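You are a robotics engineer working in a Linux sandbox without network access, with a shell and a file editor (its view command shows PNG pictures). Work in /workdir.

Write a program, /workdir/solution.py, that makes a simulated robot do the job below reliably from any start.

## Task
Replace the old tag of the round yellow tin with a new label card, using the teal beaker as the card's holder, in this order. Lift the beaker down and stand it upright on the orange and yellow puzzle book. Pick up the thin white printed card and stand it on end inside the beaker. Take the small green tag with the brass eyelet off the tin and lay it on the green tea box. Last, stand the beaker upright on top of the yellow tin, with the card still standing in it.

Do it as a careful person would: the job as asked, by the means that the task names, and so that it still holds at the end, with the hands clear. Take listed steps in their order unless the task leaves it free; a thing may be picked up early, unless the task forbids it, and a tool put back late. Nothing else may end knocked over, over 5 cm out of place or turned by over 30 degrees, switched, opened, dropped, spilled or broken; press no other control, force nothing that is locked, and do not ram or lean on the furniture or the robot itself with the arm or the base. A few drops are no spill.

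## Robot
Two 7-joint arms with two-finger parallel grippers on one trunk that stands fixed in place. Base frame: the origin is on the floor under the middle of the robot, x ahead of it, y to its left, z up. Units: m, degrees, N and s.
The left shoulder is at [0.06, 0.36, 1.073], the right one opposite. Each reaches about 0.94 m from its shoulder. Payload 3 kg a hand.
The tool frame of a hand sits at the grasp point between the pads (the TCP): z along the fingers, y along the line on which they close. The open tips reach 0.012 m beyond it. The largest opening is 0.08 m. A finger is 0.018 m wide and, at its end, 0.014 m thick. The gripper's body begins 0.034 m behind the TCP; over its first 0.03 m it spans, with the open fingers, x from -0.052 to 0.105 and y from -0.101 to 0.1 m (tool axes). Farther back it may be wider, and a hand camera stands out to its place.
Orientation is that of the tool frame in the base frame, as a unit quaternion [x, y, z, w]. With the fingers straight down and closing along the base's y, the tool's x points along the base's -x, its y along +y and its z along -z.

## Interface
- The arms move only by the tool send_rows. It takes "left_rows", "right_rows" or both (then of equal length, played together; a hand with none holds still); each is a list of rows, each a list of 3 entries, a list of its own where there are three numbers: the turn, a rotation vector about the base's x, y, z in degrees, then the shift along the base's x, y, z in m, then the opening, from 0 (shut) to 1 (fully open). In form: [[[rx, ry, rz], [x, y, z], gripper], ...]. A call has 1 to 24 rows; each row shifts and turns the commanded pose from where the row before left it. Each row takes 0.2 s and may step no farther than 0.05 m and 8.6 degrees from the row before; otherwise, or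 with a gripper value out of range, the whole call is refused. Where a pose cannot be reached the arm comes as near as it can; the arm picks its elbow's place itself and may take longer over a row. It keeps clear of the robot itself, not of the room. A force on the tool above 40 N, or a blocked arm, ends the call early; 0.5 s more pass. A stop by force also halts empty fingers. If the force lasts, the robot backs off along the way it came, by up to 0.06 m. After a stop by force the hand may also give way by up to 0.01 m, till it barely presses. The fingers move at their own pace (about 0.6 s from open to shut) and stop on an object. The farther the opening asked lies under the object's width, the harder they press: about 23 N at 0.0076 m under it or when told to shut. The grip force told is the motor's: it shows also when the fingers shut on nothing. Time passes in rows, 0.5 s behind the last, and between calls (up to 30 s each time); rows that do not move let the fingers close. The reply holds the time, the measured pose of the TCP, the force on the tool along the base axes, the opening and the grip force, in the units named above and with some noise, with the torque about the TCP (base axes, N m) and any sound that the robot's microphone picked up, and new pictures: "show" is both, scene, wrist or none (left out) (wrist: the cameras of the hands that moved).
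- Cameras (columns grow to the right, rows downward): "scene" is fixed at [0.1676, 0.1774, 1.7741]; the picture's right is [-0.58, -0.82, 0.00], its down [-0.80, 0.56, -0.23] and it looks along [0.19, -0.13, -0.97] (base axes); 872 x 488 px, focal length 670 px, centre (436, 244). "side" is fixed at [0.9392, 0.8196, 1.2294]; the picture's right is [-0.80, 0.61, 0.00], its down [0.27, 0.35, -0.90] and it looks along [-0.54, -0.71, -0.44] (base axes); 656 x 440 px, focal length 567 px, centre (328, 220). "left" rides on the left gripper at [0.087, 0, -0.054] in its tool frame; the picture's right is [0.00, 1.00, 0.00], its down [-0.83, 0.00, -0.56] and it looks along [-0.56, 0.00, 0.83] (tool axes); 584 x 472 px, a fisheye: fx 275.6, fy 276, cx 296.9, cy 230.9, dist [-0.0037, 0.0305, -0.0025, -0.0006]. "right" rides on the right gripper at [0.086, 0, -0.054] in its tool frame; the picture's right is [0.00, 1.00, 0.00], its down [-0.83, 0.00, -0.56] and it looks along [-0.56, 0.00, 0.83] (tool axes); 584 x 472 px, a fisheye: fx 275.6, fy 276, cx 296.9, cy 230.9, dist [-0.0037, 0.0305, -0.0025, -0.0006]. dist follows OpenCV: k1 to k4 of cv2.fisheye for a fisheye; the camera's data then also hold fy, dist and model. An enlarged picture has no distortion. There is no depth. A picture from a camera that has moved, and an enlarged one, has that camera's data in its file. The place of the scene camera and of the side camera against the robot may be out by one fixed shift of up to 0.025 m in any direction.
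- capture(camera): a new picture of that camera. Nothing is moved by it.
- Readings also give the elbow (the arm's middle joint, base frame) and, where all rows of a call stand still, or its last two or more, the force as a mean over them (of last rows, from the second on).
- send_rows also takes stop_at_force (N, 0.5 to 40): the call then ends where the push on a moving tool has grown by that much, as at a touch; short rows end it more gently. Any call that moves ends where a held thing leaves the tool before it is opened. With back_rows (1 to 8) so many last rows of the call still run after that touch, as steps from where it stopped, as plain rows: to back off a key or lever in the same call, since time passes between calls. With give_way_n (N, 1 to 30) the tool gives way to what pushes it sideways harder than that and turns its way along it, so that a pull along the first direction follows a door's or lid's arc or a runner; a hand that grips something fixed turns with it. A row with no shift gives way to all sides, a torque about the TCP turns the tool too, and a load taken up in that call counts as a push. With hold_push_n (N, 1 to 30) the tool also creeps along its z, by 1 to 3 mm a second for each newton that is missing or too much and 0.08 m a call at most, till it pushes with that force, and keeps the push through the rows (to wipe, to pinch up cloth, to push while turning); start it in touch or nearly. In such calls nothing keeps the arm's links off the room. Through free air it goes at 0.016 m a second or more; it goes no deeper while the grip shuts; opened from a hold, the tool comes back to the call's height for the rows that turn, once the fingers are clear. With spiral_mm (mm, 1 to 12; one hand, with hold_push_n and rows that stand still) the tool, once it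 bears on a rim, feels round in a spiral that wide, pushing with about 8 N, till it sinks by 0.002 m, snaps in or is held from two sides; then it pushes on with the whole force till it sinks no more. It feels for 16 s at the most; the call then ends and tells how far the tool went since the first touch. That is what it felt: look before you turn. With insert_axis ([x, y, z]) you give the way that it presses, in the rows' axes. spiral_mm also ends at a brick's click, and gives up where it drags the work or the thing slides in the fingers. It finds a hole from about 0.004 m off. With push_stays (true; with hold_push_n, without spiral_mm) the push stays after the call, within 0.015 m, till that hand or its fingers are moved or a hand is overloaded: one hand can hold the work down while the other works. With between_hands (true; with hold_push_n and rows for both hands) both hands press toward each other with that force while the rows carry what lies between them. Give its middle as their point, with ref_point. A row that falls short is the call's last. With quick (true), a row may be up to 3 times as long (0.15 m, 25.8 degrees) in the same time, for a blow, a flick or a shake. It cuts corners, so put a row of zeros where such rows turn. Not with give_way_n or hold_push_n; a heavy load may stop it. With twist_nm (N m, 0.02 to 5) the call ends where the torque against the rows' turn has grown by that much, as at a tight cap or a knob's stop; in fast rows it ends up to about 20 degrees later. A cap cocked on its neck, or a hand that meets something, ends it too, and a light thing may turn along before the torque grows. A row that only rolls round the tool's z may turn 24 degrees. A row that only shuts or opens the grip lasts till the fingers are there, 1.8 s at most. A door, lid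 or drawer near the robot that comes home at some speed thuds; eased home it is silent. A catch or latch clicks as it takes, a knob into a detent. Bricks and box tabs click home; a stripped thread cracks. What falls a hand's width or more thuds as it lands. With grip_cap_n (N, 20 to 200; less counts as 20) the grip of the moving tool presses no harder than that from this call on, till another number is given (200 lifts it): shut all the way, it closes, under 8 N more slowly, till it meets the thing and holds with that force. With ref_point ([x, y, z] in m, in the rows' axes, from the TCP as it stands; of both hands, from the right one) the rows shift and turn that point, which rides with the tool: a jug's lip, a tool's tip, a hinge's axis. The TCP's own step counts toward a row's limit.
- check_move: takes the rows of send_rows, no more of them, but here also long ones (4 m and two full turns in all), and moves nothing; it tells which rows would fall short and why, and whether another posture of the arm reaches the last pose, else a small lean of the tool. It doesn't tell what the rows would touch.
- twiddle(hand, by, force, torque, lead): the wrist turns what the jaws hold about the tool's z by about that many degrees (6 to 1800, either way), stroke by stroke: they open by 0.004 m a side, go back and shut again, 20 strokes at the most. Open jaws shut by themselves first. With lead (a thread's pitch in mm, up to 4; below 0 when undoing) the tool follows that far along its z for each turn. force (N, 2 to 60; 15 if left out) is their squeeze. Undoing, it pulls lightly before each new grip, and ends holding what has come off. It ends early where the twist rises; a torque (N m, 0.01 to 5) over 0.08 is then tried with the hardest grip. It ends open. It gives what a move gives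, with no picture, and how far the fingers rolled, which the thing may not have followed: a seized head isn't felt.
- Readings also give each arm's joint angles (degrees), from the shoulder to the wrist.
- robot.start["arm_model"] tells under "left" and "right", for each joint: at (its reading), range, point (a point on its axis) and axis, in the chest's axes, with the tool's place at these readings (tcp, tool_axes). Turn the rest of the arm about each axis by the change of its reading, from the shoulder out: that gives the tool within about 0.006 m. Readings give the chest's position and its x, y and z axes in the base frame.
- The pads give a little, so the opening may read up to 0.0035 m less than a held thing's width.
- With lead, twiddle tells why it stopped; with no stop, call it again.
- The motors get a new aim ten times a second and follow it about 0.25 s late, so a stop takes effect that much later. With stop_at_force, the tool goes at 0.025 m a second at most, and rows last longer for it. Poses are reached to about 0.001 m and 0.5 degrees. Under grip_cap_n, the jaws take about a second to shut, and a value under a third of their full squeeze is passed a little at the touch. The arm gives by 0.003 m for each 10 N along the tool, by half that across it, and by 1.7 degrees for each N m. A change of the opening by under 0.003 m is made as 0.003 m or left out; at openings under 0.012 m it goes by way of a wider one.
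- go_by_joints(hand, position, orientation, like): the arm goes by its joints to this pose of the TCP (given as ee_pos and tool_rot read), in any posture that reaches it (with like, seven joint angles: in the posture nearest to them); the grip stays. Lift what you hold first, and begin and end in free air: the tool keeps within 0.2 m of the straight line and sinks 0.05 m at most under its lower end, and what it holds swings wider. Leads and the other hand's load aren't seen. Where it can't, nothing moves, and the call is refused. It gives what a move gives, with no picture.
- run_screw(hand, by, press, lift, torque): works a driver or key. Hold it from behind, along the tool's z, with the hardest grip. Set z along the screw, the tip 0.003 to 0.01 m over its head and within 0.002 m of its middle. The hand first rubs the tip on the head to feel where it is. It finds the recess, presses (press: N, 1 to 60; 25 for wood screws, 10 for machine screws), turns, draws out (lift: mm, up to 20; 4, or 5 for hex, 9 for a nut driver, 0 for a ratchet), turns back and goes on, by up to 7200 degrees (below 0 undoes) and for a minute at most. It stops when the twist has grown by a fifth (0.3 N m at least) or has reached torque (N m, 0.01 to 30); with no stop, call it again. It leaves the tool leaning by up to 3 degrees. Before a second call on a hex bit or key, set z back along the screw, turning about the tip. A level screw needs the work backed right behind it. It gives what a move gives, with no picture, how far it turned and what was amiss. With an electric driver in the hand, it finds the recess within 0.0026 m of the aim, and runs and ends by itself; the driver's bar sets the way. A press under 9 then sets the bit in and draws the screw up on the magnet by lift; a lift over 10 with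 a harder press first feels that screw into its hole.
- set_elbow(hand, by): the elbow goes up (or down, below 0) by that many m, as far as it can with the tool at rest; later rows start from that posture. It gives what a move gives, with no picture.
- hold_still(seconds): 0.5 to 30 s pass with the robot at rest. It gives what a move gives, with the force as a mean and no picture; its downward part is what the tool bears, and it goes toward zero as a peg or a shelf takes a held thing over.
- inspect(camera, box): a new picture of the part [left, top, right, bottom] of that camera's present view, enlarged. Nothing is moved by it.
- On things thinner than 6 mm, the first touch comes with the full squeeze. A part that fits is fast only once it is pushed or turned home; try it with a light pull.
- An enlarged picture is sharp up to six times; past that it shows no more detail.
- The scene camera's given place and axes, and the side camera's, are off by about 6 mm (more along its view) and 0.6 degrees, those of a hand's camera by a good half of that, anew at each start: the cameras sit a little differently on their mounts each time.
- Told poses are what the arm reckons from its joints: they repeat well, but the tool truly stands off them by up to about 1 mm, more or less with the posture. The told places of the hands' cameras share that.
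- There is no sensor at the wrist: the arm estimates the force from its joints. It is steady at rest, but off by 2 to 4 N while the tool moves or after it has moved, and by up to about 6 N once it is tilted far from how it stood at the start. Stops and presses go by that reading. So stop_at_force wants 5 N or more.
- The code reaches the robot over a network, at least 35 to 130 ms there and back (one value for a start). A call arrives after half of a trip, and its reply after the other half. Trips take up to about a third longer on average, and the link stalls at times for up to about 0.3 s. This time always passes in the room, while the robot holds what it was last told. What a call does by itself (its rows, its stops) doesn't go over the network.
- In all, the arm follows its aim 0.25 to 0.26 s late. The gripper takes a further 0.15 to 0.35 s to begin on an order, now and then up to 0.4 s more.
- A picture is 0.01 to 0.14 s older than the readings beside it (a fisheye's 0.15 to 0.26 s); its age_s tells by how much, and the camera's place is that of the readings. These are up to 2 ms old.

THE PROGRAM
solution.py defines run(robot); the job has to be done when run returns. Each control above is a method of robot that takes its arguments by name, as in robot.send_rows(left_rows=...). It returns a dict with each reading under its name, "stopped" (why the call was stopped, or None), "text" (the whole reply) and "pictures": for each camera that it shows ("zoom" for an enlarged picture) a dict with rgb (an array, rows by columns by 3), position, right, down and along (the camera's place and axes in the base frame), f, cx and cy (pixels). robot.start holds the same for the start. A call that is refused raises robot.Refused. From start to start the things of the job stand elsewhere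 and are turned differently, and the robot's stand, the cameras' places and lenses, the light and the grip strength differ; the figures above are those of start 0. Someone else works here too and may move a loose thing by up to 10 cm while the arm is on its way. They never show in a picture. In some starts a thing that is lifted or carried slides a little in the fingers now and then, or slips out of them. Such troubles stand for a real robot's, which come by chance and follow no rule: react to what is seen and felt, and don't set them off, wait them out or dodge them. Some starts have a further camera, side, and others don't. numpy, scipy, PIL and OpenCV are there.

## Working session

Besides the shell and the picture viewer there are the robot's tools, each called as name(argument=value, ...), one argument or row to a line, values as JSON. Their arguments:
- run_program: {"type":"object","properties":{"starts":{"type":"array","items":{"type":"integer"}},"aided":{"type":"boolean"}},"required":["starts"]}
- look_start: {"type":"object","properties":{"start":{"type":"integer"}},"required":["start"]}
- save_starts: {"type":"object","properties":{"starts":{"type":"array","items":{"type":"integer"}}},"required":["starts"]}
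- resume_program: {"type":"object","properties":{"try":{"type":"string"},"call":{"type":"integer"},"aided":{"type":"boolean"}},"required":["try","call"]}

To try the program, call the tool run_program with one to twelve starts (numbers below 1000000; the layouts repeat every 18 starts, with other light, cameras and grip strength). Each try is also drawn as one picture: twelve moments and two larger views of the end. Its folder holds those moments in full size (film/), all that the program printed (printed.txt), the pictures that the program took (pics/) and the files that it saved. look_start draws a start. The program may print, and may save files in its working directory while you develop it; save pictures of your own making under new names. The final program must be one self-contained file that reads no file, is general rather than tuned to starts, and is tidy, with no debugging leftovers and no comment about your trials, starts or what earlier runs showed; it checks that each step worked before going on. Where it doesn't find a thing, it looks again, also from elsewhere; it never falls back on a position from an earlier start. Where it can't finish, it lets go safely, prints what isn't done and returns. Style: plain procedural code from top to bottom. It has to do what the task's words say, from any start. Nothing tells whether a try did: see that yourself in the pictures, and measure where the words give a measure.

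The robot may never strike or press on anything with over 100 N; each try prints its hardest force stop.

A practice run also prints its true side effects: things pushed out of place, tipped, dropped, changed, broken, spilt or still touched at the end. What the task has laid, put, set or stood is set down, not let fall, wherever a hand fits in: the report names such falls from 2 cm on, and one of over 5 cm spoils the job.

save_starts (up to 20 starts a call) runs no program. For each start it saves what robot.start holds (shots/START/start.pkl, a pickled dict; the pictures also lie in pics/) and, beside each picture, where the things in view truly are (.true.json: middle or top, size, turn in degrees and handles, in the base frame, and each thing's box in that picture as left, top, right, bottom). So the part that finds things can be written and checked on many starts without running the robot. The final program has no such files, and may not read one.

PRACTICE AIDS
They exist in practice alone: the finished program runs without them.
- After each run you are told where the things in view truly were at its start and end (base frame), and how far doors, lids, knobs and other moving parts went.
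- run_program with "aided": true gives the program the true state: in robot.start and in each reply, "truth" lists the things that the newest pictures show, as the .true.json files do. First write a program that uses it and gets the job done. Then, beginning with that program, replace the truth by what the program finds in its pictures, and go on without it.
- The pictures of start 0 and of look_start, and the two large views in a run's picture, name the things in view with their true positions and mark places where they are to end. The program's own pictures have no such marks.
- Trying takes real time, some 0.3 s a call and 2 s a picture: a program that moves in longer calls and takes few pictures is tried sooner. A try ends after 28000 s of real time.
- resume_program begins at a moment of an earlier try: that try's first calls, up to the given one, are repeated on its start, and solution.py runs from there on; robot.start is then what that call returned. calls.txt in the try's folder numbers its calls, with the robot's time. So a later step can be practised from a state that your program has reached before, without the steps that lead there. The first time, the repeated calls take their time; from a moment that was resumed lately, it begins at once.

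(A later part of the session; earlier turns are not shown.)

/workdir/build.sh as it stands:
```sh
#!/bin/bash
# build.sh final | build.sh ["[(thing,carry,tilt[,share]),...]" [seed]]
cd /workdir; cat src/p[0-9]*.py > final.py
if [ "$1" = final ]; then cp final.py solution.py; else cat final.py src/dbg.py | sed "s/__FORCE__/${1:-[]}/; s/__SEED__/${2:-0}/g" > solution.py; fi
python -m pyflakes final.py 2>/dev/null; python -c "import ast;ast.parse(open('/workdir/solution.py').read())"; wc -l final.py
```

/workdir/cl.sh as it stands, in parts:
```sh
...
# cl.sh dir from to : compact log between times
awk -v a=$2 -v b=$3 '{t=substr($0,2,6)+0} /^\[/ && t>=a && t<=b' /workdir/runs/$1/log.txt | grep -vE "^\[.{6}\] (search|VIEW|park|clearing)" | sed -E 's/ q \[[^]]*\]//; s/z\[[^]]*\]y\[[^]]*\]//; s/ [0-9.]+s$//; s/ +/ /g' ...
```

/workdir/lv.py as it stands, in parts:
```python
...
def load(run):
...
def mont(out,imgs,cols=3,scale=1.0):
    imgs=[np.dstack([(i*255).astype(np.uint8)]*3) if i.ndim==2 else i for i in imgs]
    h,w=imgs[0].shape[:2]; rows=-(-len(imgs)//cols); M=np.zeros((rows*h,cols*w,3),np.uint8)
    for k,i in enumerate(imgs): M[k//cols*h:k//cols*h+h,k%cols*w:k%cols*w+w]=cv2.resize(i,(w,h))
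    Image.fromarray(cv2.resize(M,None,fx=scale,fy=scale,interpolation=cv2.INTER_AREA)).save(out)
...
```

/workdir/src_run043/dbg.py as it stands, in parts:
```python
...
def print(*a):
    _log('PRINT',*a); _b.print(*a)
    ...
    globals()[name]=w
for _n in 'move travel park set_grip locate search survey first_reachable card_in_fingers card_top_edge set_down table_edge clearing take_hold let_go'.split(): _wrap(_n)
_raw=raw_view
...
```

```bash
cd /workdir; awk '{t=substr($0,2,6)+0} /^\[/ && t>=322 && t<=397' runs/049_start123/log.txt | grep -vE "search|VIEW|park|clearing" | sed -E 's/ q \[[^]]*\]//; s/ +/ /g' | cut -c1-230
```

```text
[ 322.9] survey 0 -> None table 0.6308 book [ 0.3727 -0.3248 0.6353] yaw -82.0 lean 0.0 s 0.91 | tin [0.7433 0.1502 0.6558] yaw -0.5 lean 0.0 s 0.98 | tea box [0.4791 0.3444 0.6683] yaw 90.2 lean 0.0 s 0.76 | beaker [ 0.5154 -0.23
[ 322.9] first_reachable . beaker -> plan left cost 5.65 99.6s
[ 354.6] set_grip left 0 -> 0.0 6.2s
[ 363.2] move left [ 0.5186 -0.2518 0.74 ] z[ 0.25 -0.32 -0.91]y[0.8 0.61 0. ] -> False at [ 0.519 -0.252 0.7409] F [1.0, 1.0, 0.0] o 0.0 4.1s
[ 363.2] travel left [ 0.5186 -0.2518 0.74 ] z[ 0.25 -0.32 -0.91]y[0.8 0.61 0. ] -> None at [ 0.519 -0.252 0.7409] F [1.0, 1.0, 0.0] o 0.0 30.8s
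[ 363.2] STOP call 18 stopped in row 19 (left hand): touch l
[ 367.7] move left [ 0.5186 -0.2518 0.697 ] z[ 0.25 -0.32 -0.91]y[0.8 0.61 0. ] {'step': 0.002, 'feel': 6} -> True at [ 0.5193 -0.2526 0.7091] F [-0.2, -0.4, 1.8] o 0.0 16.7s
[ 373.7] move left [ 0.5326 -0.2124 0.7583] -> False at [ 0.5325 -0.2132 0.7591] F [-0.8, -0.6, -0.7] o 0.0 8.7s
[ 374.7] move left [ 0.5325 -0.2132 0.8091] -> False at [ 0.5321 -0.2127 0.8091] F [1.1, 0.2, -0.1] o 0.0 4.8s
[ 376.0] locate beaker . None -> False [ 0.5298 -0.2176 0.6625] yaw 5.2 lean 86.5 s 0.99 TRUE err [-0.2 0.4 0.5] 0.2s
[ 376.0] check right hand would fall short: row 1, 2, 3 (row 1: the arm would meet the other arm; short by 0.067 m and 7.0 degrees; no clear posture reaches the last pose from here)
[ 376.0] first_reachable . beaker -> plan left cost 3.82 13.6s
[ 380.5] set_grip left 0 -> 0.0 3.2s
[ 381.3] move left [ 0.5322 -0.2128 0.8277] -> False at [ 0.5326 -0.2123 0.8265] F [1.3, -0.2, 0.8] o 0.0 2.3s
[ 384.2] move left [ 0.5307 -0.2275 0.7395] z[ 0. 0. -1.]y[0.78 0.63 0. ] -> False at [ 0.5307 -0.2283 0.7403] F [1.9, 0.2, 0.5] o 0.0 5.2s
[ 384.2] travel left [ 0.5307 -0.2275 0.7395] z[ 0. 0. -1.]y[0.78 0.63 0. ] -> None at [ 0.5307 -0.2283 0.7403] F [1.9, 0.2, 0.5] o 0.0 12.6s
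[ 384.2] STOP call 31 stopped in row 21 (left hand): touch l
[ 388.9] move left [ 0.5307 -0.2275 0.6965] z[ 0. 0. -1.]y[0.78 0.63 0. ] {'step': 0.002, 'feel': 6} -> True at [ 0.5316 -0.228 0.7069] F [1.4, -0.5, 1.0] o 0.0 16.9s
[ 394.6] move left [ 0.5503 -0.1885 0.757 ] -> False at [ 0.5506 -0.1893 0.7577] F [0.2, 0.0, -0.2] o 0.0 9.4s
[ 395.6] move left [ 0.5506 -0.1893 0.8077] -> False at [ 0.5501 -0.1892 0.8079] F [1.7, -0.1, -1.0] o 0.0 3.7s
[ 396.9] locate beaker . None -> True [ 0.5498 -0.1782 0.6632] yaw 6.4 lean 86.5 s 0.94 TRUE err [-0.2 -0.2 1.2] 0.2s
[ 396.9] check right hand would fall short: row 1, 2, 3 (row 1: the arm would meet the other arm; short by 0.181 m and 18.0 degrees; no clear posture reaches the last pose from here)
[ 396.9] first_reachable . beaker -> plan left cost 1.00 14.6s
```

```bash
cd /workdir; sed -i "s/for _n in 'move travel park/for _n in 'slide move travel park/" src/dbg.py; ./build.sh "[('beaker',2,0,0.12),('beaker',2,0,0.2),('beaker',2,0,0.3),('beaker',2,35,0.15),('beaker',2,35,0.25),('beaker',2,35,0.35),('beaker',2,35,0.5)]" 11
```

```text
1450 final.py
```

run_program(
  starts=[0,1,2,3,4,5,6,7,8,9,10,11],
  aided=true,
)

```text
start 0: the program ran to its end; ended at 303 s after 138 calls; force stops 0; side effects: none; picture: runs/051_start0/film.png
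truly, at the start (base frame, m): picnic beaker middle [0.48, 0.445, 0.755], turned -90.0 degrees; puzzle book middle [0.373, -0.224, 0.634], turned -82.0 degrees; code card middle [0.53, 0.225, 0.76], turned -90.0 degrees; tarp tab with an open eyelet middle [0.745, 0.251, 0.687], turned -90.0 degrees; tea box middle [0.48, 0.445, 0.667], turned -90.0 degrees; mint tin middle [0.745, 0.251, 0.655], turned -90.0 degrees; fan rotor middle [0.821, -0.219, 0.996], turned to 0.0 degrees (shut 0.0, open 360.0); cordless fan middle [0.822, -0.214, 0.867], turned -98.0 degrees; speaker key middle [0.762, 0.034, 0.716], slid to -0.0 (shut 0.0, open 0.003)
truly, at the end (base frame, m): picnic beaker middle [0.747, 0.251, 0.73], turned -115.0 degrees; puzzle book middle [0.373, -0.224, 0.634], turned -82.0 degrees; code card middle [0.747, 0.25, 0.746], turned -95.0 degrees; tarp tab with an open eyelet middle [0.482, 0.447, 0.712], turned -90.0 degrees; tea box middle [0.48, 0.445, 0.667], turned -90.0 degrees; mint tin middle [0.745, 0.251, 0.655], turned -90.0 degrees
truly, parts that move: fan rotor turns from 0 (shut) to 360 (open) degrees: 0 at the start, 0 to 0 on the way, 0 at the end; speaker key slides from 0 (shut) to 3 (open) mm: -0 at the start, -0 to -0 on the way, -0 at the end; fan speed key slides from 0 (shut) to 3 (open) mm: -0 at the start, -0 to -0 on the way, -0 at the end
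Trouble: forced slip

start 1: the program ran to its end; ended at 318 s after 141 calls; force stops 0; side effects: none; picture: runs/051_start1/film.png
truly, at the start (base frame, m): picnic beaker middle [0.48, 0.345, 0.755], turned -90.0 degrees; puzzle book middle [0.373, -0.324, 0.634], turned -82.0 degrees; code card middle [0.53, 0.125, 0.76], turned -90.0 degrees; tarp tab with an open eyelet middle [0.745, 0.151, 0.687], turned -90.0 degrees; tea box middle [0.48, 0.345, 0.667], turned -90.0 degrees; mint tin middle [0.745, 0.151, 0.655], turned -90.0 degrees; speaker key middle [0.762, -0.065, 0.716], slid to -0.0 (shut 0.0, open 0.003); fan rotor middle [0.821, -0.319, 0.996], turned to 0.0 degrees (shut 0.0, open 360.0); candles box middle [0.53, 0.125, 0.695], turned -90.0 degrees; cordless fan middle [0.822, -0.313, 0.867], turned -98.0 degrees; portable speaker middle [0.762, -0.065, 0.672], turned -98.0 degrees; snack packet middle [0.456, -0.155, 0.64], turned -65.0 degrees; low bamboo table middle [0.58, 0.045, 0.316], turned -90.0 degrees; fan speed key middle [0.764, -0.26, 0.667], slid to -0.0 (shut 0.0, open 0.003)
truly, at the end (base frame, m): picnic beaker middle [0.747, 0.15, 0.73], turned -107.0 degrees; puzzle book middle [0.373, -0.324, 0.634], turned -82.0 degrees; code card middle [0.745, 0.148, 0.735], turned -143.0 degrees; tarp tab with an open eyelet middle [0.48, 0.351, 0.712], turned 0.0 degrees; tea box middle [0.48, 0.345, 0.667], turned -90.0 degrees; mint tin middle [0.745, 0.151, 0.655], turned -90.0 degrees
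truly, parts that move: speaker key slides from 0 (shut) to 3 (open) mm: -0 at the start, -0 to -0 on the way, -0 at the end; fan rotor turns from 0 (shut) to 360 (open) degrees: 0 at the start, 0 to 0 on the way, 0 at the end; fan speed key slides from 0 (shut) to 3 (open) mm: -0 at the start, -0 to -0 on the way, -0 at the end
Trouble: forced slip

start 2: the program ran to its end; ended at 321 s after 139 calls; force stops 0; side effects: none; picture: runs/051_start2/film.png
truly, at the start (base frame, m): picnic beaker middle [0.48, 0.345, 0.755], turned -90.0 degrees; puzzle book middle [0.373, -0.324, 0.634], turned -82.0 degrees; code card middle [0.53, 0.125, 0.76], turned -90.0 degrees; tarp tab with an open eyelet middle [0.745, 0.151, 0.687], turned -90.0 degrees; tea box middle [0.48, 0.345, 0.667], turned -90.0 degrees; mint tin middle [0.745, 0.151, 0.655], turned -90.0 degrees; fan rotor middle [0.821, -0.319, 0.996], turned to 0.0 degrees (shut 0.0, open 360.0); cordless fan middle [0.822, -0.314, 0.867], turned -98.0 degrees; speaker key middle [0.762, -0.066, 0.716], slid to -0.0 (shut 0.0, open 0.003); candles box middle [0.53, 0.125, 0.695], turned -90.0 degrees
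truly, at the end (base frame, m): picnic beaker middle [0.747, 0.15, 0.73], turned -108.0 degrees; puzzle book middle [0.373, -0.324, 0.634], turned -82.0 degrees; code card middle [0.747, 0.151, 0.735], turned 64.0 degrees; tarp tab with an open eyelet middle [0.481, 0.345, 0.712], turned -90.0 degrees; tea box middle [0.48, 0.345, 0.667], turned -90.0 degrees; mint tin middle [0.745, 0.151, 0.655], turned -90.0 degrees
truly, parts that move: fan rotor turns from 0 (shut) to 360 (open) degrees: 0 at the start, 0 to 0 on the way, 0 at the end; speaker key slides from 0 (shut) to 3 (open) mm: -0 at the start, -0 to -0 on the way, -0 at the end; fan speed key slides from 0 (shut) to 3 (open) mm: -0 at the start, -0 to -0 on the way, -0 at the end
Trouble: forced slip

start 3: the program ran to its end; ended at 374 s after 159 calls; force stops 0; side effects: none; picture: runs/051_start3/film.png
truly, at the start (base frame, m): picnic beaker middle [0.48, 0.345, 0.755], turned -90.0 degrees; puzzle book middle [0.373, -0.324, 0.634], turned -82.0 degrees; code card middle [0.53, 0.125, 0.76], turned -90.0 degrees; tarp tab with an open eyelet middle [0.745, 0.151, 0.687], turned -90.0 degrees; tea box middle [0.48, 0.345, 0.667], turned -90.0 degrees; mint tin middle [0.745, 0.151, 0.655], turned -90.0 degrees; candles box middle [0.53, 0.125, 0.695], turned -90.0 degrees; snack packet middle [0.456, -0.155, 0.64], turned -65.0 degrees; fan rotor middle [0.821, -0.319, 0.996], turned to 0.0 degrees (shut 0.0, open 360.0); speaker key middle [0.762, -0.065, 0.716], slid to -0.0 (shut 0.0, open 0.003); card box middle [0.294, 0.043, 0.662], turned -115.0 degrees; cordless fan middle [0.822, -0.313, 0.867], turned -98.0 degrees
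truly, at the end (base frame, m): picnic beaker middle [0.741, 0.147, 0.73], turned -129.0 degrees; puzzle book middle [0.373, -0.324, 0.634], turned -82.0 degrees; code card middle [0.742, 0.147, 0.735], turned -8.0 degrees; tarp tab with an open eyelet middle [0.482, 0.344, 0.712], turned -90.0 degrees; tea box middle [0.48, 0.345, 0.667], turned -90.0 degrees; mint tin middle [0.745, 0.151, 0.655], turned -90.0 degrees
truly, parts that move: fan rotor turns from 0 (shut) to 360 (open) degrees: 0 at the start, 0 to 0 on the way, 0 at the end; speaker key slides from 0 (shut) to 3 (open) mm: -0 at the start, -0 to -0 on the way, -0 at the end; fan speed key slides from 0 (shut) to 3 (open) mm: -0 at the start, -0 to -0 on the way, -0 at the end
Trouble: the beaker is no longer in the fingers
Trouble: the hand met something on its way to the beaker

start 4: the program ran to its end; ended at 580 s after 249 calls; force stops 0; side effects: none; picture: runs/051_start4/film.png
truly, at the start (base frame, m): picnic beaker middle [0.48, 0.345, 0.755], turned -90.0 degrees; puzzle book middle [0.373, -0.324, 0.634], turned -82.0 degrees; code card middle [0.53, 0.125, 0.76], turned -90.0 degrees; tarp tab with an open eyelet middle [0.745, 0.151, 0.687], turned -90.0 degrees; tea box middle [0.48, 0.345, 0.667], turned -90.0 degrees; mint tin middle [0.745, 0.151, 0.655], turned -90.0 degrees; candles box middle [0.53, 0.125, 0.695], turned -90.0 degrees; fan rotor middle [0.821, -0.319, 0.996], turned to 0.0 degrees (shut 0.0, open 360.0)
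truly, at the end (base frame, m): picnic beaker middle [0.743, 0.149, 0.73], turned 54.0 degrees; puzzle book middle [0.373, -0.324, 0.634], turned -82.0 degrees; code card middle [0.745, 0.146, 0.736], turned -58.0 degrees; tarp tab with an open eyelet middle [0.482, 0.35, 0.712], turned 0.0 degrees; tea box middle [0.48, 0.345, 0.667], turned -90.0 degrees; mint tin middle [0.745, 0.151, 0.655], turned -90.0 degrees
truly, parts that move: fan rotor turns from 0 (shut) to 360 (open) degrees: 0 at the start, 0 to 0 on the way, 0 at the end; fan speed key slides from 0 (shut) to 3 (open) mm: -0 at the start, -0 to -0 on the way, -0 at the end; speaker key slides from 0 (shut) to 3 (open) mm: -0 at the start, -0 to -0 on the way, -0 at the end
Trouble: forced slip
Trouble: the hand met something on its way to the beaker
Trouble: the hand met something on its way to the beaker
Trouble: the hand met something on its way to the beaker
Trouble: the beaker is not where it was

start 5: the program ran to its end; ended at 436 s after 191 calls; force stops 0; side effects: none; picture: runs/051_start5/film.png
truly, at the start (base frame, m): picnic beaker middle [0.53, 0.395, 0.755], turned -90.0 degrees; puzzle book middle [0.423, -0.274, 0.634], turned -82.0 degrees; code card middle [0.58, 0.175, 0.76], turned -90.0 degrees; tarp tab with an open eyelet middle [0.795, 0.201, 0.687], turned -90.0 degrees; tea box middle [0.53, 0.395, 0.667], turned -90.0 degrees; mint tin middle [0.795, 0.201, 0.655], turned -90.0 degrees; card box middle [0.344, 0.093, 0.662], turned -115.0 degrees; snack packet middle [0.506, -0.105, 0.64], turned -65.0 degrees
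truly, at the end (base frame, m): picnic beaker middle [0.796, 0.2, 0.73], turned -121.0 degrees; puzzle book middle [0.423, -0.274, 0.634], turned -82.0 degrees; code card middle [0.794, 0.2, 0.735], turned -166.0 degrees; tarp tab with an open eyelet middle [0.531, 0.396, 0.712], turned 180.0 degrees; tea box middle [0.53, 0.395, 0.667], turned -90.0 degrees; mint tin middle [0.795, 0.201, 0.655], turned -90.0 degrees
truly, parts that move: fan rotor turns from 0 (shut) to 360 (open) degrees: 0 at the start, 0 to 0 on the way, 0 at the end; fan speed key slides from 0 (shut) to 3 (open) mm: -0 at the start, -0 to -0 on the way, -0 at the end; speaker key slides from 0 (shut) to 3 (open) mm: -0 at the start, -0 to -0 on the way, -0 at the end
Trouble: the tag is no longer in the fingers
Trouble: the tag is no longer in the fingers
Trouble: forced slip

start 6: the program ran to its end; ended at 462 s after 212 calls; force stops 0; side effects: none; picture: runs/051_start6/film.png
truly, at the start (base frame, m): picnic beaker middle [0.48, 0.395, 0.755], turned -90.0 degrees; puzzle book middle [0.373, -0.274, 0.634], turned -82.0 degrees; code card middle [0.53, 0.175, 0.76], turned -90.0 degrees; tarp tab with an open eyelet middle [0.745, 0.201, 0.687], turned -90.0 degrees; tea box middle [0.48, 0.395, 0.667], turned -90.0 degrees; mint tin middle [0.745, 0.201, 0.655], turned -90.0 degrees; fan rotor middle [0.821, -0.269, 0.996], turned to 0.0 degrees (shut 0.0, open 360.0); speaker key middle [0.762, -0.015, 0.716], slid to -0.0 (shut 0.0, open 0.003); cordless fan middle [0.822, -0.263, 0.867], turned -98.0 degrees; candles box middle [0.53, 0.175, 0.695], turned -90.0 degrees; portable speaker middle [0.762, -0.015, 0.672], turned -98.0 degrees
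truly, at the end (base frame, m): picnic beaker middle [0.738, 0.201, 0.73], turned 117.0 degrees; puzzle book middle [0.373, -0.274, 0.634], turned -82.0 degrees; code card middle [0.744, 0.204, 0.735], turned 32.0 degrees; tarp tab with an open eyelet middle [0.483, 0.394, 0.712], turned -90.0 degrees; tea box middle [0.481, 0.395, 0.667], turned -90.0 degrees; mint tin middle [0.745, 0.201, 0.655], turned -90.0 degrees
truly, parts that move: fan rotor turns from 0 (shut) to 360 (open) degrees: 0 at the start, 0 to 0 on the way, 0 at the end; speaker key slides from 0 (shut) to 3 (open) mm: -0 at the start, -0 to -0 on the way, -0 at the end; fan speed key slides from 0 (shut) to 3 (open) mm: -0 at the start, -0 to -0 on the way, -0 at the end
Trouble: forced slip
Trouble: the beaker had to be put in the open first

start 7: the program ran to its end; ended at 324 s after 140 calls; force stops 0; side effects: none; picture: runs/051_start7/film.png
truly, at the start (base frame, m): picnic beaker middle [0.48, 0.295, 0.755], turned -90.0 degrees; puzzle book middle [0.373, -0.374, 0.634], turned -82.0 degrees; code card middle [0.53, 0.075, 0.76], turned -90.0 degrees; tarp tab with an open eyelet middle [0.745, 0.101, 0.687], turned -90.0 degrees; tea box middle [0.48, 0.295, 0.667], turned -90.0 degrees; mint tin middle [0.745, 0.101, 0.655], turned -90.0 degrees; fan rotor middle [0.821, -0.369, 0.996], turned to 0.0 degrees (shut 0.0, open 360.0); cordless fan middle [0.822, -0.364, 0.867], turned -98.0 degrees; speaker key middle [0.762, -0.116, 0.716], slid to -0.0 (shut 0.0, open 0.003); portable speaker middle [0.762, -0.116, 0.672], turned -98.0 degrees
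truly, at the end (base frame, m): picnic beaker middle [0.746, 0.1, 0.73], turned -104.0 degrees; puzzle book middle [0.373, -0.374, 0.634], turned -82.0 degrees; code card middle [0.747, 0.098, 0.735], turned -58.0 degrees; tarp tab with an open eyelet middle [0.482, 0.295, 0.712], turned -90.0 degrees; tea box middle [0.48, 0.295, 0.667], turned -90.0 degrees; mint tin middle [0.745, 0.101, 0.655], turned -90.0 degrees
truly, parts that move: fan rotor turns from 0 (shut) to 360 (open) degrees: 0 at the start, 0 to 0 on the way, 0 at the end; speaker key slides from 0 (shut) to 3 (open) mm: -0 at the start, -0 to -0 on the way, -0 at the end; fan speed key slides from 0 (shut) to 3 (open) mm: -0 at the start, -0 to -0 on the way, -0 at the end
Trouble: forced slip

start 8: the program ran to its end; ended at 324 s after 141 calls; force stops 0; side effects: none; picture: runs/051_start8/film.png
truly, at the start (base frame, m): picnic beaker middle [0.53, 0.295, 0.755], turned -90.0 degrees; puzzle book middle [0.423, -0.374, 0.634], turned -82.0 degrees; code card middle [0.58, 0.075, 0.76], turned -90.0 degrees; tarp tab with an open eyelet middle [0.795, 0.101, 0.687], turned -90.0 degrees; tea box middle [0.53, 0.295, 0.667], turned -90.0 degrees; mint tin middle [0.795, 0.101, 0.655], turned -90.0 degrees; fan rotor middle [0.871, -0.369, 0.996], turned to 0.0 degrees (shut 0.0, open 360.0); cordless fan middle [0.872, -0.363, 0.867], turned -98.0 degrees; speaker key middle [0.812, -0.115, 0.716], slid to -0.0 (shut 0.0, open 0.003); snack packet middle [0.506, -0.205, 0.64], turned -65.0 degrees; candles box middle [0.58, 0.075, 0.695], turned -90.0 degrees; leather handbag middle [0.662, -0.392, 0.717], turned -140.0 degrees; portable speaker middle [0.812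, -0.115, 0.672], turned -98.0 degrees
truly, at the end (base frame, m): picnic beaker middle [0.796, 0.101, 0.73], turned -88.0 degrees; puzzle book middle [0.423, -0.374, 0.634], turned -82.0 degrees; code card middle [0.79, 0.102, 0.743], turned 167.0 degrees; tarp tab with an open eyelet middle [0.531, 0.301, 0.712], turned -90.0 degrees; tea box middle [0.53, 0.295, 0.667], turned -90.0 degrees; mint tin middle [0.795, 0.101, 0.655], turned -90.0 degrees
truly, parts that move: fan rotor turns from 0 (shut) to 360 (open) degrees: 0 at the start, 0 to 0 on the way, 0 at the end; speaker key slides from 0 (shut) to 3 (open) mm: -0 at the start, -0 to -0 on the way, -0 at the end; fan speed key slides from 0 (shut) to 3 (open) mm: -0 at the start, -0 to -0 on the way, -0 at the end
Trouble: forced slip

start 9: the program ran to its end; ended at 305 s after 138 calls; force stops 0; side effects: none; picture: runs/051_start9/film.png
truly, at the start (base frame, m): picnic beaker middle [0.53, 0.395, 0.755], turned -90.0 degrees; puzzle book middle [0.423, -0.274, 0.634], turned -82.0 degrees; code card middle [0.58, 0.175, 0.76], turned -90.0 degrees; tarp tab with an open eyelet middle [0.795, 0.201, 0.687], turned -90.0 degrees; tea box middle [0.53, 0.395, 0.667], turned -90.0 degrees; mint tin middle [0.795, 0.201, 0.655], turned -90.0 degrees; fan rotor middle [0.871, -0.269, 0.996], turned to 0.0 degrees (shut 0.0, open 360.0); cordless fan middle [0.872, -0.263, 0.867], turned -98.0 degrees; speaker key middle [0.812, -0.015, 0.716], slid to -0.0 (shut 0.0, open 0.003); portable speaker middle [0.812, -0.015, 0.672], turned -98.0 degrees; candles box middle [0.58, 0.175, 0.695], turned -90.0 degrees; snack packet middle [0.506, -0.105, 0.64], turned -65.0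 degrees
truly, at the end (base frame, m): picnic beaker middle [0.797, 0.202, 0.73], turned -108.0 degrees; puzzle book middle [0.423, -0.274, 0.634], turned -82.0 degrees; code card middle [0.798, 0.202, 0.735], turned -18.0 degrees; tarp tab with an open eyelet middle [0.531, 0.395, 0.712], turned -90.0 degrees; tea box middle [0.53, 0.395, 0.667], turned -90.0 degrees; mint tin middle [0.795, 0.201, 0.655], turned -90.0 degrees
truly, parts that move: fan rotor turns from 0 (shut) to 360 (open) degrees: 0 at the start, 0 to 0 on the way, 0 at the end; speaker key slides from 0 (shut) to 3 (open) mm: -0 at the start, -0 to -0 on the way, -0 at the end; fan speed key slides from 0 (shut) to 3 (open) mm: -0 at the start, -0 to -0 on the way, -0 at the end
Trouble: forced slip

start 10: the program ran to its end; ended at 448 s after 232 calls; force stops 0; side effects: none; picture: runs/051_start10/film.png
truly, at the start (base frame, m): picnic beaker middle [0.48, 0.345, 0.755], turned -90.0 degrees; puzzle book middle [0.373, -0.324, 0.634], turned -82.0 degrees; code card middle [0.53, 0.125, 0.76], turned -90.0 degrees; tarp tab with an open eyelet middle [0.745, 0.151, 0.687], turned -90.0 degrees; tea box middle [0.48, 0.345, 0.667], turned -90.0 degrees; mint tin middle [0.745, 0.151, 0.655], turned -90.0 degrees; candles box middle [0.53, 0.125, 0.695], turned -90.0 degrees; card box middle [0.294, 0.043, 0.662], turned -115.0 degrees; snack packet middle [0.456, -0.155, 0.64], turned -65.0 degrees
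truly, at the end (base frame, m): picnic beaker middle [0.741, 0.15, 0.73], turned -92.0 degrees; puzzle book middle [0.373, -0.324, 0.634], turned -82.0 degrees; code card middle [0.742, 0.152, 0.736], turned 58.0 degrees; tarp tab with an open eyelet middle [0.481, 0.345, 0.712], turned -90.0 degrees; tea box middle [0.48, 0.345, 0.667], turned -90.0 degrees; mint tin middle [0.745, 0.151, 0.655], turned -90.0 degrees
truly, parts that move: fan rotor turns from 0 (shut) to 360 (open) degrees: 0 at the start, 0 to 0 on the way, 0 at the end; fan speed key slides from 0 (shut) to 3 (open) mm: -0 at the start, -0 to -0 on the way, -0 at the end; speaker key slides from 0 (shut) to 3 (open) mm: -0 at the start, -0 to -0 on the way, -0 at the end
Trouble: forced slip
Trouble: the hand met something on its way to the beaker

start 11: the program ran to its end; ended at 427 s after 185 calls; force stops 1, the hardest at 40 N; side effects: none; picture: runs/051_start11/film.png
truly, at the start (base frame, m): picnic beaker middle [0.48, 0.345, 0.755], turned -90.0 degrees; puzzle book middle [0.373, -0.324, 0.634], turned -82.0 degrees; code card middle [0.53, 0.125, 0.76], turned -90.0 degrees; tarp tab with an open eyelet middle [0.745, 0.151, 0.687], turned -90.0 degrees; tea box middle [0.48, 0.345, 0.667], turned -90.0 degrees; mint tin middle [0.745, 0.151, 0.655], turned -90.0 degrees; candles box middle [0.53, 0.125, 0.695], turned -90.0 degrees
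truly, at the end (base frame, m): picnic beaker middle [0.746, 0.151, 0.73], turned -105.0 degrees; puzzle book middle [0.373, -0.324, 0.634], turned -82.0 degrees; code card middle [0.746, 0.151, 0.735], turned -153.0 degrees; tarp tab with an open eyelet middle [0.479, 0.345, 0.712], turned 1.0 degrees; tea box middle [0.48, 0.345, 0.667], turned -90.0 degrees; mint tin middle [0.745, 0.151, 0.655], turned -90.0 degrees
truly, parts that move: fan rotor turns from 0 (shut) to 360 (open) degrees: 0 at the start, 0 to 0 on the way, 0 at the end; fan speed key slides from 0 (shut) to 3 (open) mm: -0 at the start, -0 to -0 on the way, -0 at the end; speaker key slides from 0 (shut) to 3 (open) mm: -0 at the start, -0 to -0 on the way, -0 at the end
Trouble: the tag is no longer in the fingers
Trouble: stopped in row 1 (left hand): the force on the tool passed its limit at 40 N (the readings are from after the stop); the commanded pose is now the measured one
Trouble: forced slip
```

```bash
cd /workdir; for s in 3 4 10; do echo == $s; grep -E "PRINT|SOUND|FORCED|take_hold|let_go|locate beaker|first_reach|40 N|slide|feel': 8" runs/051_start$s/log.txt | awk '{t=substr($0,2,6)+0} t>'$([ $s = 3 ] && echo 60 || echo 205) | sed -E 's/ q \[[^]]*\]//; s/ +/ /g; s/ [0-9.]+s$//; s/\{.step.*8\}//; s/FORCED drop.*\} /FORCED /' | cut -c1-170 | head -$([ $s = 3 ] && echo 18 || echo 44); done
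```

```text
== 3
[ 60.8] locate beaker . None -> True [0.4784 0.3459 0.7556] yaw 0.7 lean 0.0 s 0.69 TRUE err [-1.6 0.9 0.6]
[ 64.9] move left [0.4784 0.3459 0.7886] z[ 0.34 -0.01 -0.94]y[0.03 1. 0. ]  -> False at [0.4775 0.3456 0.789 ] F [-2.8, -0.7, 2.0] o 0.0801
[ 66.6] take_hold left beaker -> None
[ 83.6] let_go 0.08 -> None
[ 86.2] locate beaker . 0.688205093382334 -> True [ 0.374 -0.3238 0.6882] yaw -64.8 lean 0.1 s 0.86 TRUE err [1. 2.2 0.2]
[ 92.0] first_reachable . card -> plan right cost 2.53 z [-0. 1. 0.] y [0. 0. 1.]
[ 120.4] take_hold right card -> None
[ 132.1] locate beaker . 0.6882048123454299 -> True [ 0.3732 -0.3264 0.6882] yaw -65.0 lean 0.1 s 0.57 TRUE err [ 0.2 -0.4 0.2]
[ 146.0] let_go 0.008 -> None
[ 150.3] locate beaker . 0.6882048123454299 -> True [ 0.3732 -0.3261 0.6882] yaw -64.9 lean 0.1 s 0.60 TRUE err [-0.8 -0.1 0.2]
[ 159.2] first_reachable . tag -> plan left cost 0.66 z [ 0. 0. -1.] y [0.53 0.85 0. ]
[ 176.1] take_hold left tag -> None
[ 188.8] let_go 0.03 -> None
[ 194.9] first_reachable . beaker -> plan left cost 0.17 (0, 20) 0
[ 205.7] locate beaker . 0.6882048123454299 -> True [ 0.3743 -0.3239 0.6882] yaw 0.3 lean 0.0 s 0.82 TRUE err [0.3 2.1 0.2]
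[ 208.2] locate beaker . 0.6882048123454299 -> True [ 0.3745 -0.3235 0.6882] yaw 5.8 lean 0.1 s 0.89 TRUE err [0.5 2.5 0.2]
[ 212.3] move left [ 0.3745 -0.3235 0.7252] z[ 0.14 -0.31 -0.94]y[0.91 0.42 0. ]  -> False at [ 0.3745 -0.3241 0.726 ] F [-0.4, -1.6, 0.4] o 0.0799
[ 214.1] take_hold left beaker -> None
== 4
[ 205.9] move left [ 0.3731 -0.3264 0.7263] z[ 0.14 -0.31 -0.94]y[0.91 0.42 0. ]  -> False at [ 0.3727 -0.3258 0.7271] F [-2.2, 1.8, 1.0] o 0.0797
[ 207.6] take_hold left beaker -> None
[ 214.6] FORCED at [ 0.529 -0.193 0.803]
[ 214.6] PRINT Trouble: forced slip
[ 237.5] first_reachable . beaker -> plan left cost 0.13 (0, 20) 0
[ 265.5] locate beaker . None -> True [ 0.4842 -0.2116 0.6835] yaw -0.4 lean 0.0 s 0.54 TRUE err [ 1.2 -6.6 -2.5]
[ 267.8] locate beaker . None -> True [ 0.4816 -0.1939 0.6837] yaw 0.0 lean 0.0 s 0.60 TRUE err [-1.4 11.1 -2.3]
[ 270.8] move left [ 0.4816 -0.1939 0.7207] z[ 0.21 -0.27 -0.94]y[0.8 0.61 0. ]  -> True at [ 0.4811 -0.1946 0.7489] F [-0.6, 1.4, 1.1] o 0.0794
[ 270.8] PRINT Trouble: the hand met something on its way to the beaker
[ 292.4] first_reachable . beaker -> plan left cost 0.89 (30, 20) 0
[ 318.0] locate beaker . None -> True [ 0.4979 -0.2191 0.6648] yaw 0.6 lean 0.0 s 0.55 TRUE err [ 15.9 -16.1 -21.2]
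[ 320.7] locate beaker . None -> True [ 0.4936 -0.2144 0.6729] yaw 1.6 lean 0.0 s 0.51 TRUE err [ 11.6 -11.4 -13.1]
[ 324.7] move left [ 0.4936 -0.2144 0.7099] z[ 0.31 -0.13 -0.94]y[0.39 0.92 0. ]  -> True at [ 0.4943 -0.2166 0.7189] F [-1.0, 0.0, 1.4] o 0.0794
[ 324.7] PRINT Trouble: the hand met something on its way to the beaker
[ 348.5] first_reachable . beaker -> plan left cost 0.88 (-30, 20) 0
[ 378.1] locate beaker . None -> True [ 0.4953 -0.2286 0.6559] yaw -1.1 lean 0.0 s 0.57 TRUE err [ 13.3 -26.6 -30.1]
[ 380.8] locate beaker . None -> True [ 0.4906 -0.2161 0.6728] yaw -2.3 lean 0.0 s 0.52 TRUE err [ 8.6 -14.1 -13.2]
[ 384.8] move left [ 0.4906 -0.2161 0.7098] z[ 0.04 -0.34 -0.94]y[0.99 0.12 0. ]  -> True at [ 0.4913 -0.2166 0.7181] F [-0.8, 0.5, 1.9] o 0.0794
[ 384.8] PRINT Trouble: the hand met something on its way to the beaker
[ 407.5] first_reachable . beaker -> plan left cost 1.13 (0, 20) 0
[ 434.1] locate beaker . None -> True [ 0.4833 -0.2063 0.6881] yaw 0.0 lean 0.0 s 0.57 TRUE err [ 1.3 -4.3 2.1]
[ 436.6] locate beaker . None -> True [ 0.4837 -0.2121 0.678 ] yaw 1.4 lean 0.1 s 0.46 TRUE err [ 1.7 -10.1 -8. ]
[ 440.5] move left [ 0.4837 -0.2121 0.715 ] z[ 0.2 -0.27 -0.94]y[0.8 0.6 0. ]  -> False at [ 0.484 -0.2126 0.7176] F [-1.1, -0.4, 4.1] o 0.0794
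[ 442.1] take_hold left beaker -> None
[ 455.8] let_go 0.08 -> None
[ 458.5] PRINT Trouble: the beaker is not where it was
[ 481.1] first_reachable . beaker -> plan left cost 1.11
[ 518.5] slide left beaker . -> None
[ 520.5] locate beaker . None -> True [0.6464 0.2723 0.6652] yaw 141.0 lean 86.5 s 1.00 TRUE err [0.4 0.3 3.2]
[ 523.8] first_reachable . beaker -> plan left cost 3.58 (0, -35, 0) -45
[ 531.3] locate beaker . None -> True [0.6454 0.2716 0.6641] yaw 142.3 lean 86.5 s 1.00 TRUE err [-0.6 -0.4 2.1]
[ 534.3] locate beaker . None -> True [0.6455 0.2715 0.6641] yaw 142.1 lean 86.5 s 1.00 TRUE err [-0.5 -0.5 2.1]
[ 538.4] move left [0.615 0.2952 0.6688] z[ 0.45 -0.35 -0.82]y[-0.61 -0.79 0. ]  -> False at [0.6154 0.2944 0.6685] F [-3.1, 0.0, 0.0] o 0.0797
[ 540.1] take_hold left beaker -> None
[ 554.0] let_go 0.08 -> None
[ 558.6] locate beaker . 0.7295362160062042 -> True [0.7445 0.1499 0.7295] yaw -61.7 lean 0.2 s 0.98 TRUE err [ 1.5 0.9 -0.5]
[ 558.6] locate beaker . 0.7295363242403518 -> True [0.7445 0.1499 0.7295] yaw -61.9 lean 0.2 s 0.98 TRUE err [ 1.5 0.9 -0.5]
== 10
[ 206.1] locate beaker . 0.6890623511904878 -> True [ 0.3731 -0.3264 0.6891] yaw -0.2 lean 0.0 s 0.74 TRUE err [0.1 0.6 1.1]
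[ 210.0] move left [ 0.3731 -0.3264 0.7261] z[ 0.14 -0.31 -0.94]y[0.91 0.41 0. ]  -> False at [ 0.3721 -0.3266 0.7266] F [-0.4, -0.7, -0.7] o 0.08
[ 211.9] take_hold left beaker -> None
[ 218.6] FORCED at [ 0.473 -0.246 0.792]
[ 218.6] PRINT Trouble: forced slip
[ 242.3] first_reachable . beaker -> plan right cost 3.87
[ 279.6] slide right beaker . -> None
[ 281.9] locate beaker . None -> True [ 0.5454 -0.1924 0.6623] yaw 39.8 lean 86.5 s 1.00 TRUE err [-0.6 1.6 0.3]
[ 281.9] first_reachable . beaker -> plan right cost 0.56
[ 298.3] slide right beaker . -> None
[ 300.6] locate beaker . None -> True [ 0.5893 -0.1788 0.6628] yaw 40.1 lean 86.5 s 1.00 TRUE err [-0.7 1.2 0.8]
[ 300.6] first_reachable . beaker -> plan right cost 2.56
[ 317.1] slide right beaker . -> None
[ 319.4] locate beaker . None -> True [ 0.5979 -0.1254 0.6622] yaw 40.9 lean 86.5 s 0.98 TRUE err [-0.1 0.6 0.2]
[ 322.7] first_reachable . beaker -> plan right cost 3.66 (0, -20, -12, -0.03) -90
[ 337.6] locate beaker . None -> True [ 0.5965 -0.1264 0.662 ] yaw 40.3 lean 86.5 s 1.00 TRUE err [-1.5 -0.4 -0. ]
[ 340.9] locate beaker . None -> True [ 0.5964 -0.1263 0.6624] yaw 40.3 lean 86.5 s 0.95 TRUE err [-1.6 -0.3 0.4]
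[ 345.1] move right [ 0.574 -0.1445 0.6633] z[-0.14 -0.37 -0.92]y[-0.62 0.75 -0.21]  -> True at [ 0.5761 -0.1416 0.6718] F [0.2, 1.6, 1.4] o 0.08
[ 345.1] PRINT Trouble: the hand met something on its way to the beaker
[ 371.8] first_reachable . beaker -> plan left cost 20.20 (180, 15, -14) 260
[ 396.2] locate beaker . None -> True [ 0.599 -0.1258 0.6643] yaw 40.9 lean 86.5 s 0.98 TRUE err [2. 1.2 2.3]
[ 399.0] locate beaker . None -> True [ 0.5985 -0.1265 0.6632] yaw 40.0 lean 86.5 s 1.00 TRUE err [1.5 0.5 1.2]
[ 403.6] move left [ 0.6269 -0.1017 0.6682] z[-0.05 -0.34 -0.94]y[ 0.61 -0.75 0.24]  -> False at [ 0.6269 -0.1018 0.6678] F [-0.1, 1.0, -2.3] o 0.0794
[ 405.3] take_hold left beaker -> None
[ 417.9] let_go 0.08 -> None
[ 425.0] locate beaker . 0.7313461444835901 -> True [0.7393 0.1507 0.7313] yaw -1.4 lean 0.0 s 0.94 TRUE err [-1.7 0.7 1.3]
[ 425.0] locate beaker . 0.7313455727387818 -> True [0.7393 0.1507 0.7313] yaw -2.6 lean 0.0 s 0.94 TRUE err [-1.7 0.7 1.3]
```

```bash
cd /workdir; t=$(grep -m1 "no longer" runs/051_start11/log.txt | cut -c2-4); awk -v a=$t '{t=substr($0,2,6)+0} /^\[/ && t>=a-4 && t<=a+130' runs/051_start11/log.txt | grep -vE "search|VIEW|park|clearing" | sed -E 's/ q \[[^]]*\]//; s/ +/ /g; s/ [0-9.]+s$//; s/book.*\| tag/tag/' | cut -c1-200 | head -36
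```

```text
awk: fatal: cannot open file `{t=substr($0,2,6)+0} /^\[/ && t>=a-4 && t<=a+130' for reading: No such file or directory
```

```bash
cd /workdir; grep -n "no longer" runs/051_start11/log.txt runs/051_start3/log.txt; show(){ n=$(grep -n -m1 "no longer" runs/$1/log.txt | cut -d: -f1); tail -n +$((n-4)) runs/$1/log.txt | grep -vE "search|VIEW|park|clearing" | grep '^\[' | sed -E 's/ q \[[^]]*\]//; s/ +/ /g; s/ [0-9.]+s$//; s/book \[.*\| (beaker)/\1/' | cut -c1-210 | head -$2; }; show 051_start11 24; echo; show 051_start3 34
```

```text
runs/051_start11/log.txt:134:[ 174.2] PRINT Trouble: the tag is no longer in the fingers
runs/051_start3/log.txt:172:[ 217.1] PRINT Trouble: the beaker is no longer in the fingers
[ 171.2] set_grip left 0 -> 0.0127
[ 171.2] take_hold left tag -> None
[ 172.2] move left [0.7446 0.151 0.7218] -> False at [0.7449 0.1511 0.7218] F [0.6, -2.4, -0.2] o 0.0127
[ 172.2] STOP call 77 stopped in row 7 (left hand): the held thing left the tool; the commanded pose is now the measured one
[ 174.2] PRINT Trouble: the tag is no longer in the fingers
[ 175.2] set_grip left 0.012 -> 0.0119
[ 197.5] survey 1 -> None table 0.6307 beaker [ 0.3737 -0.326 0.6868] yaw -1.3 lean 0.0 s 0.89 | tag [0.6876 0.2806 0.6312] yaw 96.6 lean 0.0 s 0.91
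[ 197.5] first_reachable . tag -> plan left cost 0.66 z [ 0. 0. -1.] y [0.6 0.8 0. ]
[ 215.6] set_grip left 0.032 -> 0.0321
[ 219.4] travel left [0.6876 0.2806 0.7764] z[ 0. 0. -1.]y[0.6 0.8 0. ] -> None at [0.6876 0.2802 0.7761] F [-0.2, -2.3, -0.6] o 0.0321
[ 220.6] locate tag . -> True [0.6884 0.2817 0.6341] yaw 95.5 lean 0.0 s 0.99 TRUE err [-0.6 0.7 2.4]
[ 222.1] move left [0.6884 0.2817 0.6841] z[ 0. 0. -1.]y[0.6 0.8 0. ] -> False at [0.6888 0.2819 0.6843] F [0.4, -2.3, 0.4] o 0.0321
[ 223.3] locate tag . -> True [0.6889 0.2814 0.6323] yaw 95.1 lean 0.0 s 1.00 TRUE err [-0.1 0.4 0.6]
[ 224.3] move left [0.6889 0.2814 0.6615] z[ 0. 0. -1.]y[0.6 0.8 0. ] -> False at [0.6891 0.2817 0.6618] F [-0.2, -1.2, -0.6] o 0.0321
[ 226.5] move left [0.6889 0.2814 0.6475] z[ 0. 0. -1.]y[0.6 0.8 0. ] {'step': 0.002, 'feel': 6} -> False at [0.6884 0.281 0.6468] F [-0.7, -1.9, 0.8] o 0.0321
[ 226.5] STOP call 98 stopped in row 1 (left hand): the force on the tool passed its limit at 40 N (the readings are from after the 
[ 227.6] PRINT Trouble: stopped in row 1 (left hand): the force on the tool passed its limit at 40 N (the readings are from after the stop); the commanded pose is now the measured one
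[ 228.6] set_grip left 0.025 -> 0.0248
[ 250.5] survey 2 -> None table 0.6307 beaker [ 0.3736 -0.3258 0.6875] yaw 0.0 lean 0.0 s 0.84 | tag [0.6869 0.2797 0.6321] yaw 95.9 lean 0.0 s 0.91
[ 250.5] first_reachable . tag -> plan left cost 0.91 z [ 0. 0. -1.] y [0.79 0.61 0. ]
[ 268.5] set_grip left 0.032 -> 0.0321
[ 273.1] travel left [0.6869 0.2797 0.7773] z[ 0. 0. -1.]y[0.79 0.61 0. ] -> None at [0.6875 0.2799 0.7783] F [-0.7, -2.1, 0.3] o 0.0321
[ 275.0] locate tag . -> True [0.6876 0.2812 0.6341] yaw 95.2 lean 0.0 s 1.00 TRUE err [-1.4 0.2 2.4]
[ 276.4] move left [0.6876 0.2812 0.6841] z[ 0. 0. -1.]y[0.79 0.61 0. ] -> False at [0.6875 0.2816 0.6849] F [-0.8, -2.8, 0.5] o 0.0321

[ 214.1] set_grip left 0 -> 0.0694
[ 214.1] take_hold left beaker -> None
[ 214.9] move left [ 0.3745 -0.3241 0.7511] -> False at [ 0.3739 -0.3236 0.7507] F [-1.1, -0.5, 0.2] o 0.0694
[ 214.9] STOP call 98 stopped in row 7 (left hand): the held thing left the tool; the commanded pose is now the measured one
[ 217.1] PRINT Trouble: the beaker is no longer in the fingers
[ 218.3] set_grip left 0.012 -> 0.0121
[ 240.8] survey 1 -> None table 0.6297 beaker [ 0.4633 -0.257 0.6846] yaw 1.0 lean 0.0 s 0.88 | tag [0.4806 0.3446 0.7064] yaw -0.0 lean 0.0 s 0.95
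[ 240.8] first_reachable . beaker -> plan left cost 0.16 (0, 20) 0
[ 259.3] set_grip left 0.08 -> 0.0797
[ 267.3] travel left [ 0.4633 -0.257 0.8716] z[ 0.19 -0.29 -0.94]y[0.84 0.55 0. ] -> None at [ 0.464 -0.2549 0.8714] F [-2.0, 0.3, 0.8] o 0.0797
[ 269.3] locate beaker . None -> True [ 0.4715 -0.2643 0.6731] yaw 0.7 lean 0.0 s 0.69 TRUE err [ 9.5 -5.3 -10.9]
[ 270.9] move left [ 0.4715 -0.2643 0.7551] z[ 0.19 -0.29 -0.94]y[0.83 0.55 0. ] -> False at [ 0.4709 -0.265 0.7555] F [-1.8, -0.4, 2.2] o 0.0797
[ 272.1] locate beaker . None -> True [ 0.4637 -0.2598 0.6806] yaw -0.3 lean 0.0 s 0.49 TRUE err [ 1.7 -0.8 -3.4]
[ 273.1] move left [ 0.4637 -0.2598 0.7626] z[ 0.19 -0.29 -0.94]y[0.84 0.55 0. ] -> False at [ 0.4647 -0.2589 0.7621] F [-0.7, -0.9, 1.0] o 0.0797
[ 273.1] STOP call 119 stopped in row 9 (left hand): touch li
[ 275.5] move left [ 0.4637 -0.2598 0.7176] z[ 0.19 -0.29 -0.94]y[0.84 0.55 0. ] {'step': 0.004, 'feel': 8} -> True at [ 0.4653 -0.2607 0.742 ] F [-1.3, 0.1, 2.0] o 0.0797
[ 275.5] PRINT Trouble: the hand met something on its way to the beaker
[ 276.4] set_grip left 0.08 -> 0.0797
[ 301.6] survey 2 -> None table 0.6297 beaker [ 0.4644 -0.2569 0.6829] yaw -1.2 lean 0.0 s 0.86 | tag [0.4806 0.3447 0.7064] yaw 0.6 lean 0.0 s 0.98
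[ 301.6] first_reachable . beaker -> plan left cost 0.91 (30, 20) 0
[ 318.9] set_grip left 0.08 -> 0.0797
[ 326.2] travel left [ 0.4644 -0.2569 0.8699] z[ 0.31 -0.15 -0.94]y[0.45 0.89 0. ] -> None at [ 0.4642 -0.2559 0.8703] F [-3.1, -1.3, 1.4] o 0.0797
[ 327.4] locate beaker . None -> True [ 0.471 -0.2569 0.6759] yaw 0.4 lean 0.0 s 0.73 TRUE err [ 9. 1.1 -8.1]
[ 329.1] move left [ 0.471 -0.2569 0.7579] z[ 0.31 -0.15 -0.94]y[0.44 0.9 0. ] -> False at [ 0.4708 -0.2566 0.758 ] F [-2.1, 0.6, 0.6] o 0.0797
[ 330.3] locate beaker . None -> True [ 0.4582 -0.2564 0.6823] yaw -2.6 lean 0.0 s 0.54 TRUE err [-3.8 1.6 -1.7]
[ 331.4] move left [ 0.4582 -0.2564 0.7643] z[ 0.3 -0.16 -0.94]y[0.46 0.89 0. ] -> False at [ 0.458 -0.2566 0.7648] F [-1.8, 0.2, 0.5] o 0.0797
[ 334.5] move left [ 0.4582 -0.2564 0.7193] z[ 0.3 -0.16 -0.94]y[0.46 0.89 0. ] {'step': 0.004, 'feel': 8} -> False at [ 0.4585 -0.2564 0.7185] F [-1.7, 0.5, 0.7] o 0.0797
[ 336.2] set_grip left 0 -> 0.0678
[ 336.2] take_hold left beaker -> None
[ 337.2] move left [ 0.4584 -0.2563 0.7488] -> False at [ 0.4585 -0.2563 0.7487] F [-1.0, 0.3, -1.4] o 0.0678
[ 341.9] travel left [0.7423 0.1515 0.8157] z[ 0.33 -0.1 -0.94]y[ 0.29 0.96 -0. ] -> None at [0.7418 0.1507 0.8164] F [0.3, 0.0, -1.9] o 0.0678
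[ 343.1] locate tin . -> True [0.7455 0.152 0.6543] yaw 0.3 lean 0.0 s 0.98 TRUE err [ 0.5 1. -0.7]
[ 344.3] move left [0.7457 0.1521 0.8043] z[ 0.33 -0.1 -0.94]y[ 0.29 0.96 -0. ] {'step': 0.012} -> False at [0.746 0.1527 0.8046] F [-3.1, 1.3, 0.3] o 0.0678
[ 344.3] STOP call 146 stopped in row 21 (left hand): touch l
```

```bash
cd /workdir; cat > t52.py <<'EOF'
from lv import *
V=load('051_start4')
ims=[]
for i,v in enumerate(V):
    if 'rgb' in v and 262<v['t']<270 or 'rgb' in v and 315<v['t']<322:
        print(i,v['t'],v['truth'].get('beaker')); ims.append(v['rgb'])
mont('v/a.png',ims,2)
EOF
python t52.py
```

```text
29 265.5 {'name': 'picnic beaker', 'centre': [0.483, -0.205, 0.686], 'size': [0.07, 0.068, 0.1], 'yaw': -139.0, 'tilt': 23, 'foot_top_z': [0.622, 0.751]}
30 267.8 {'name': 'picnic beaker', 'centre': [0.483, -0.205, 0.686], 'size': [0.07, 0.068, 0.1], 'yaw': -139.0, 'tilt': 23, 'foot_top_z': [0.622, 0.751]}
38 318.0 {'name': 'picnic beaker', 'centre': [0.482, -0.203, 0.686], 'size': [0.07, 0.068, 0.1], 'yaw': -126.0, 'tilt': 21, 'foot_top_z': [0.622, 0.75]}
39 320.7 {'name': 'picnic beaker', 'centre': [0.482, -0.203, 0.686], 'size': [0.07, 0.068, 0.1], 'yaw': -126.0, 'tilt': 21, 'foot_top_z': [0.622, 0.75]}
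```

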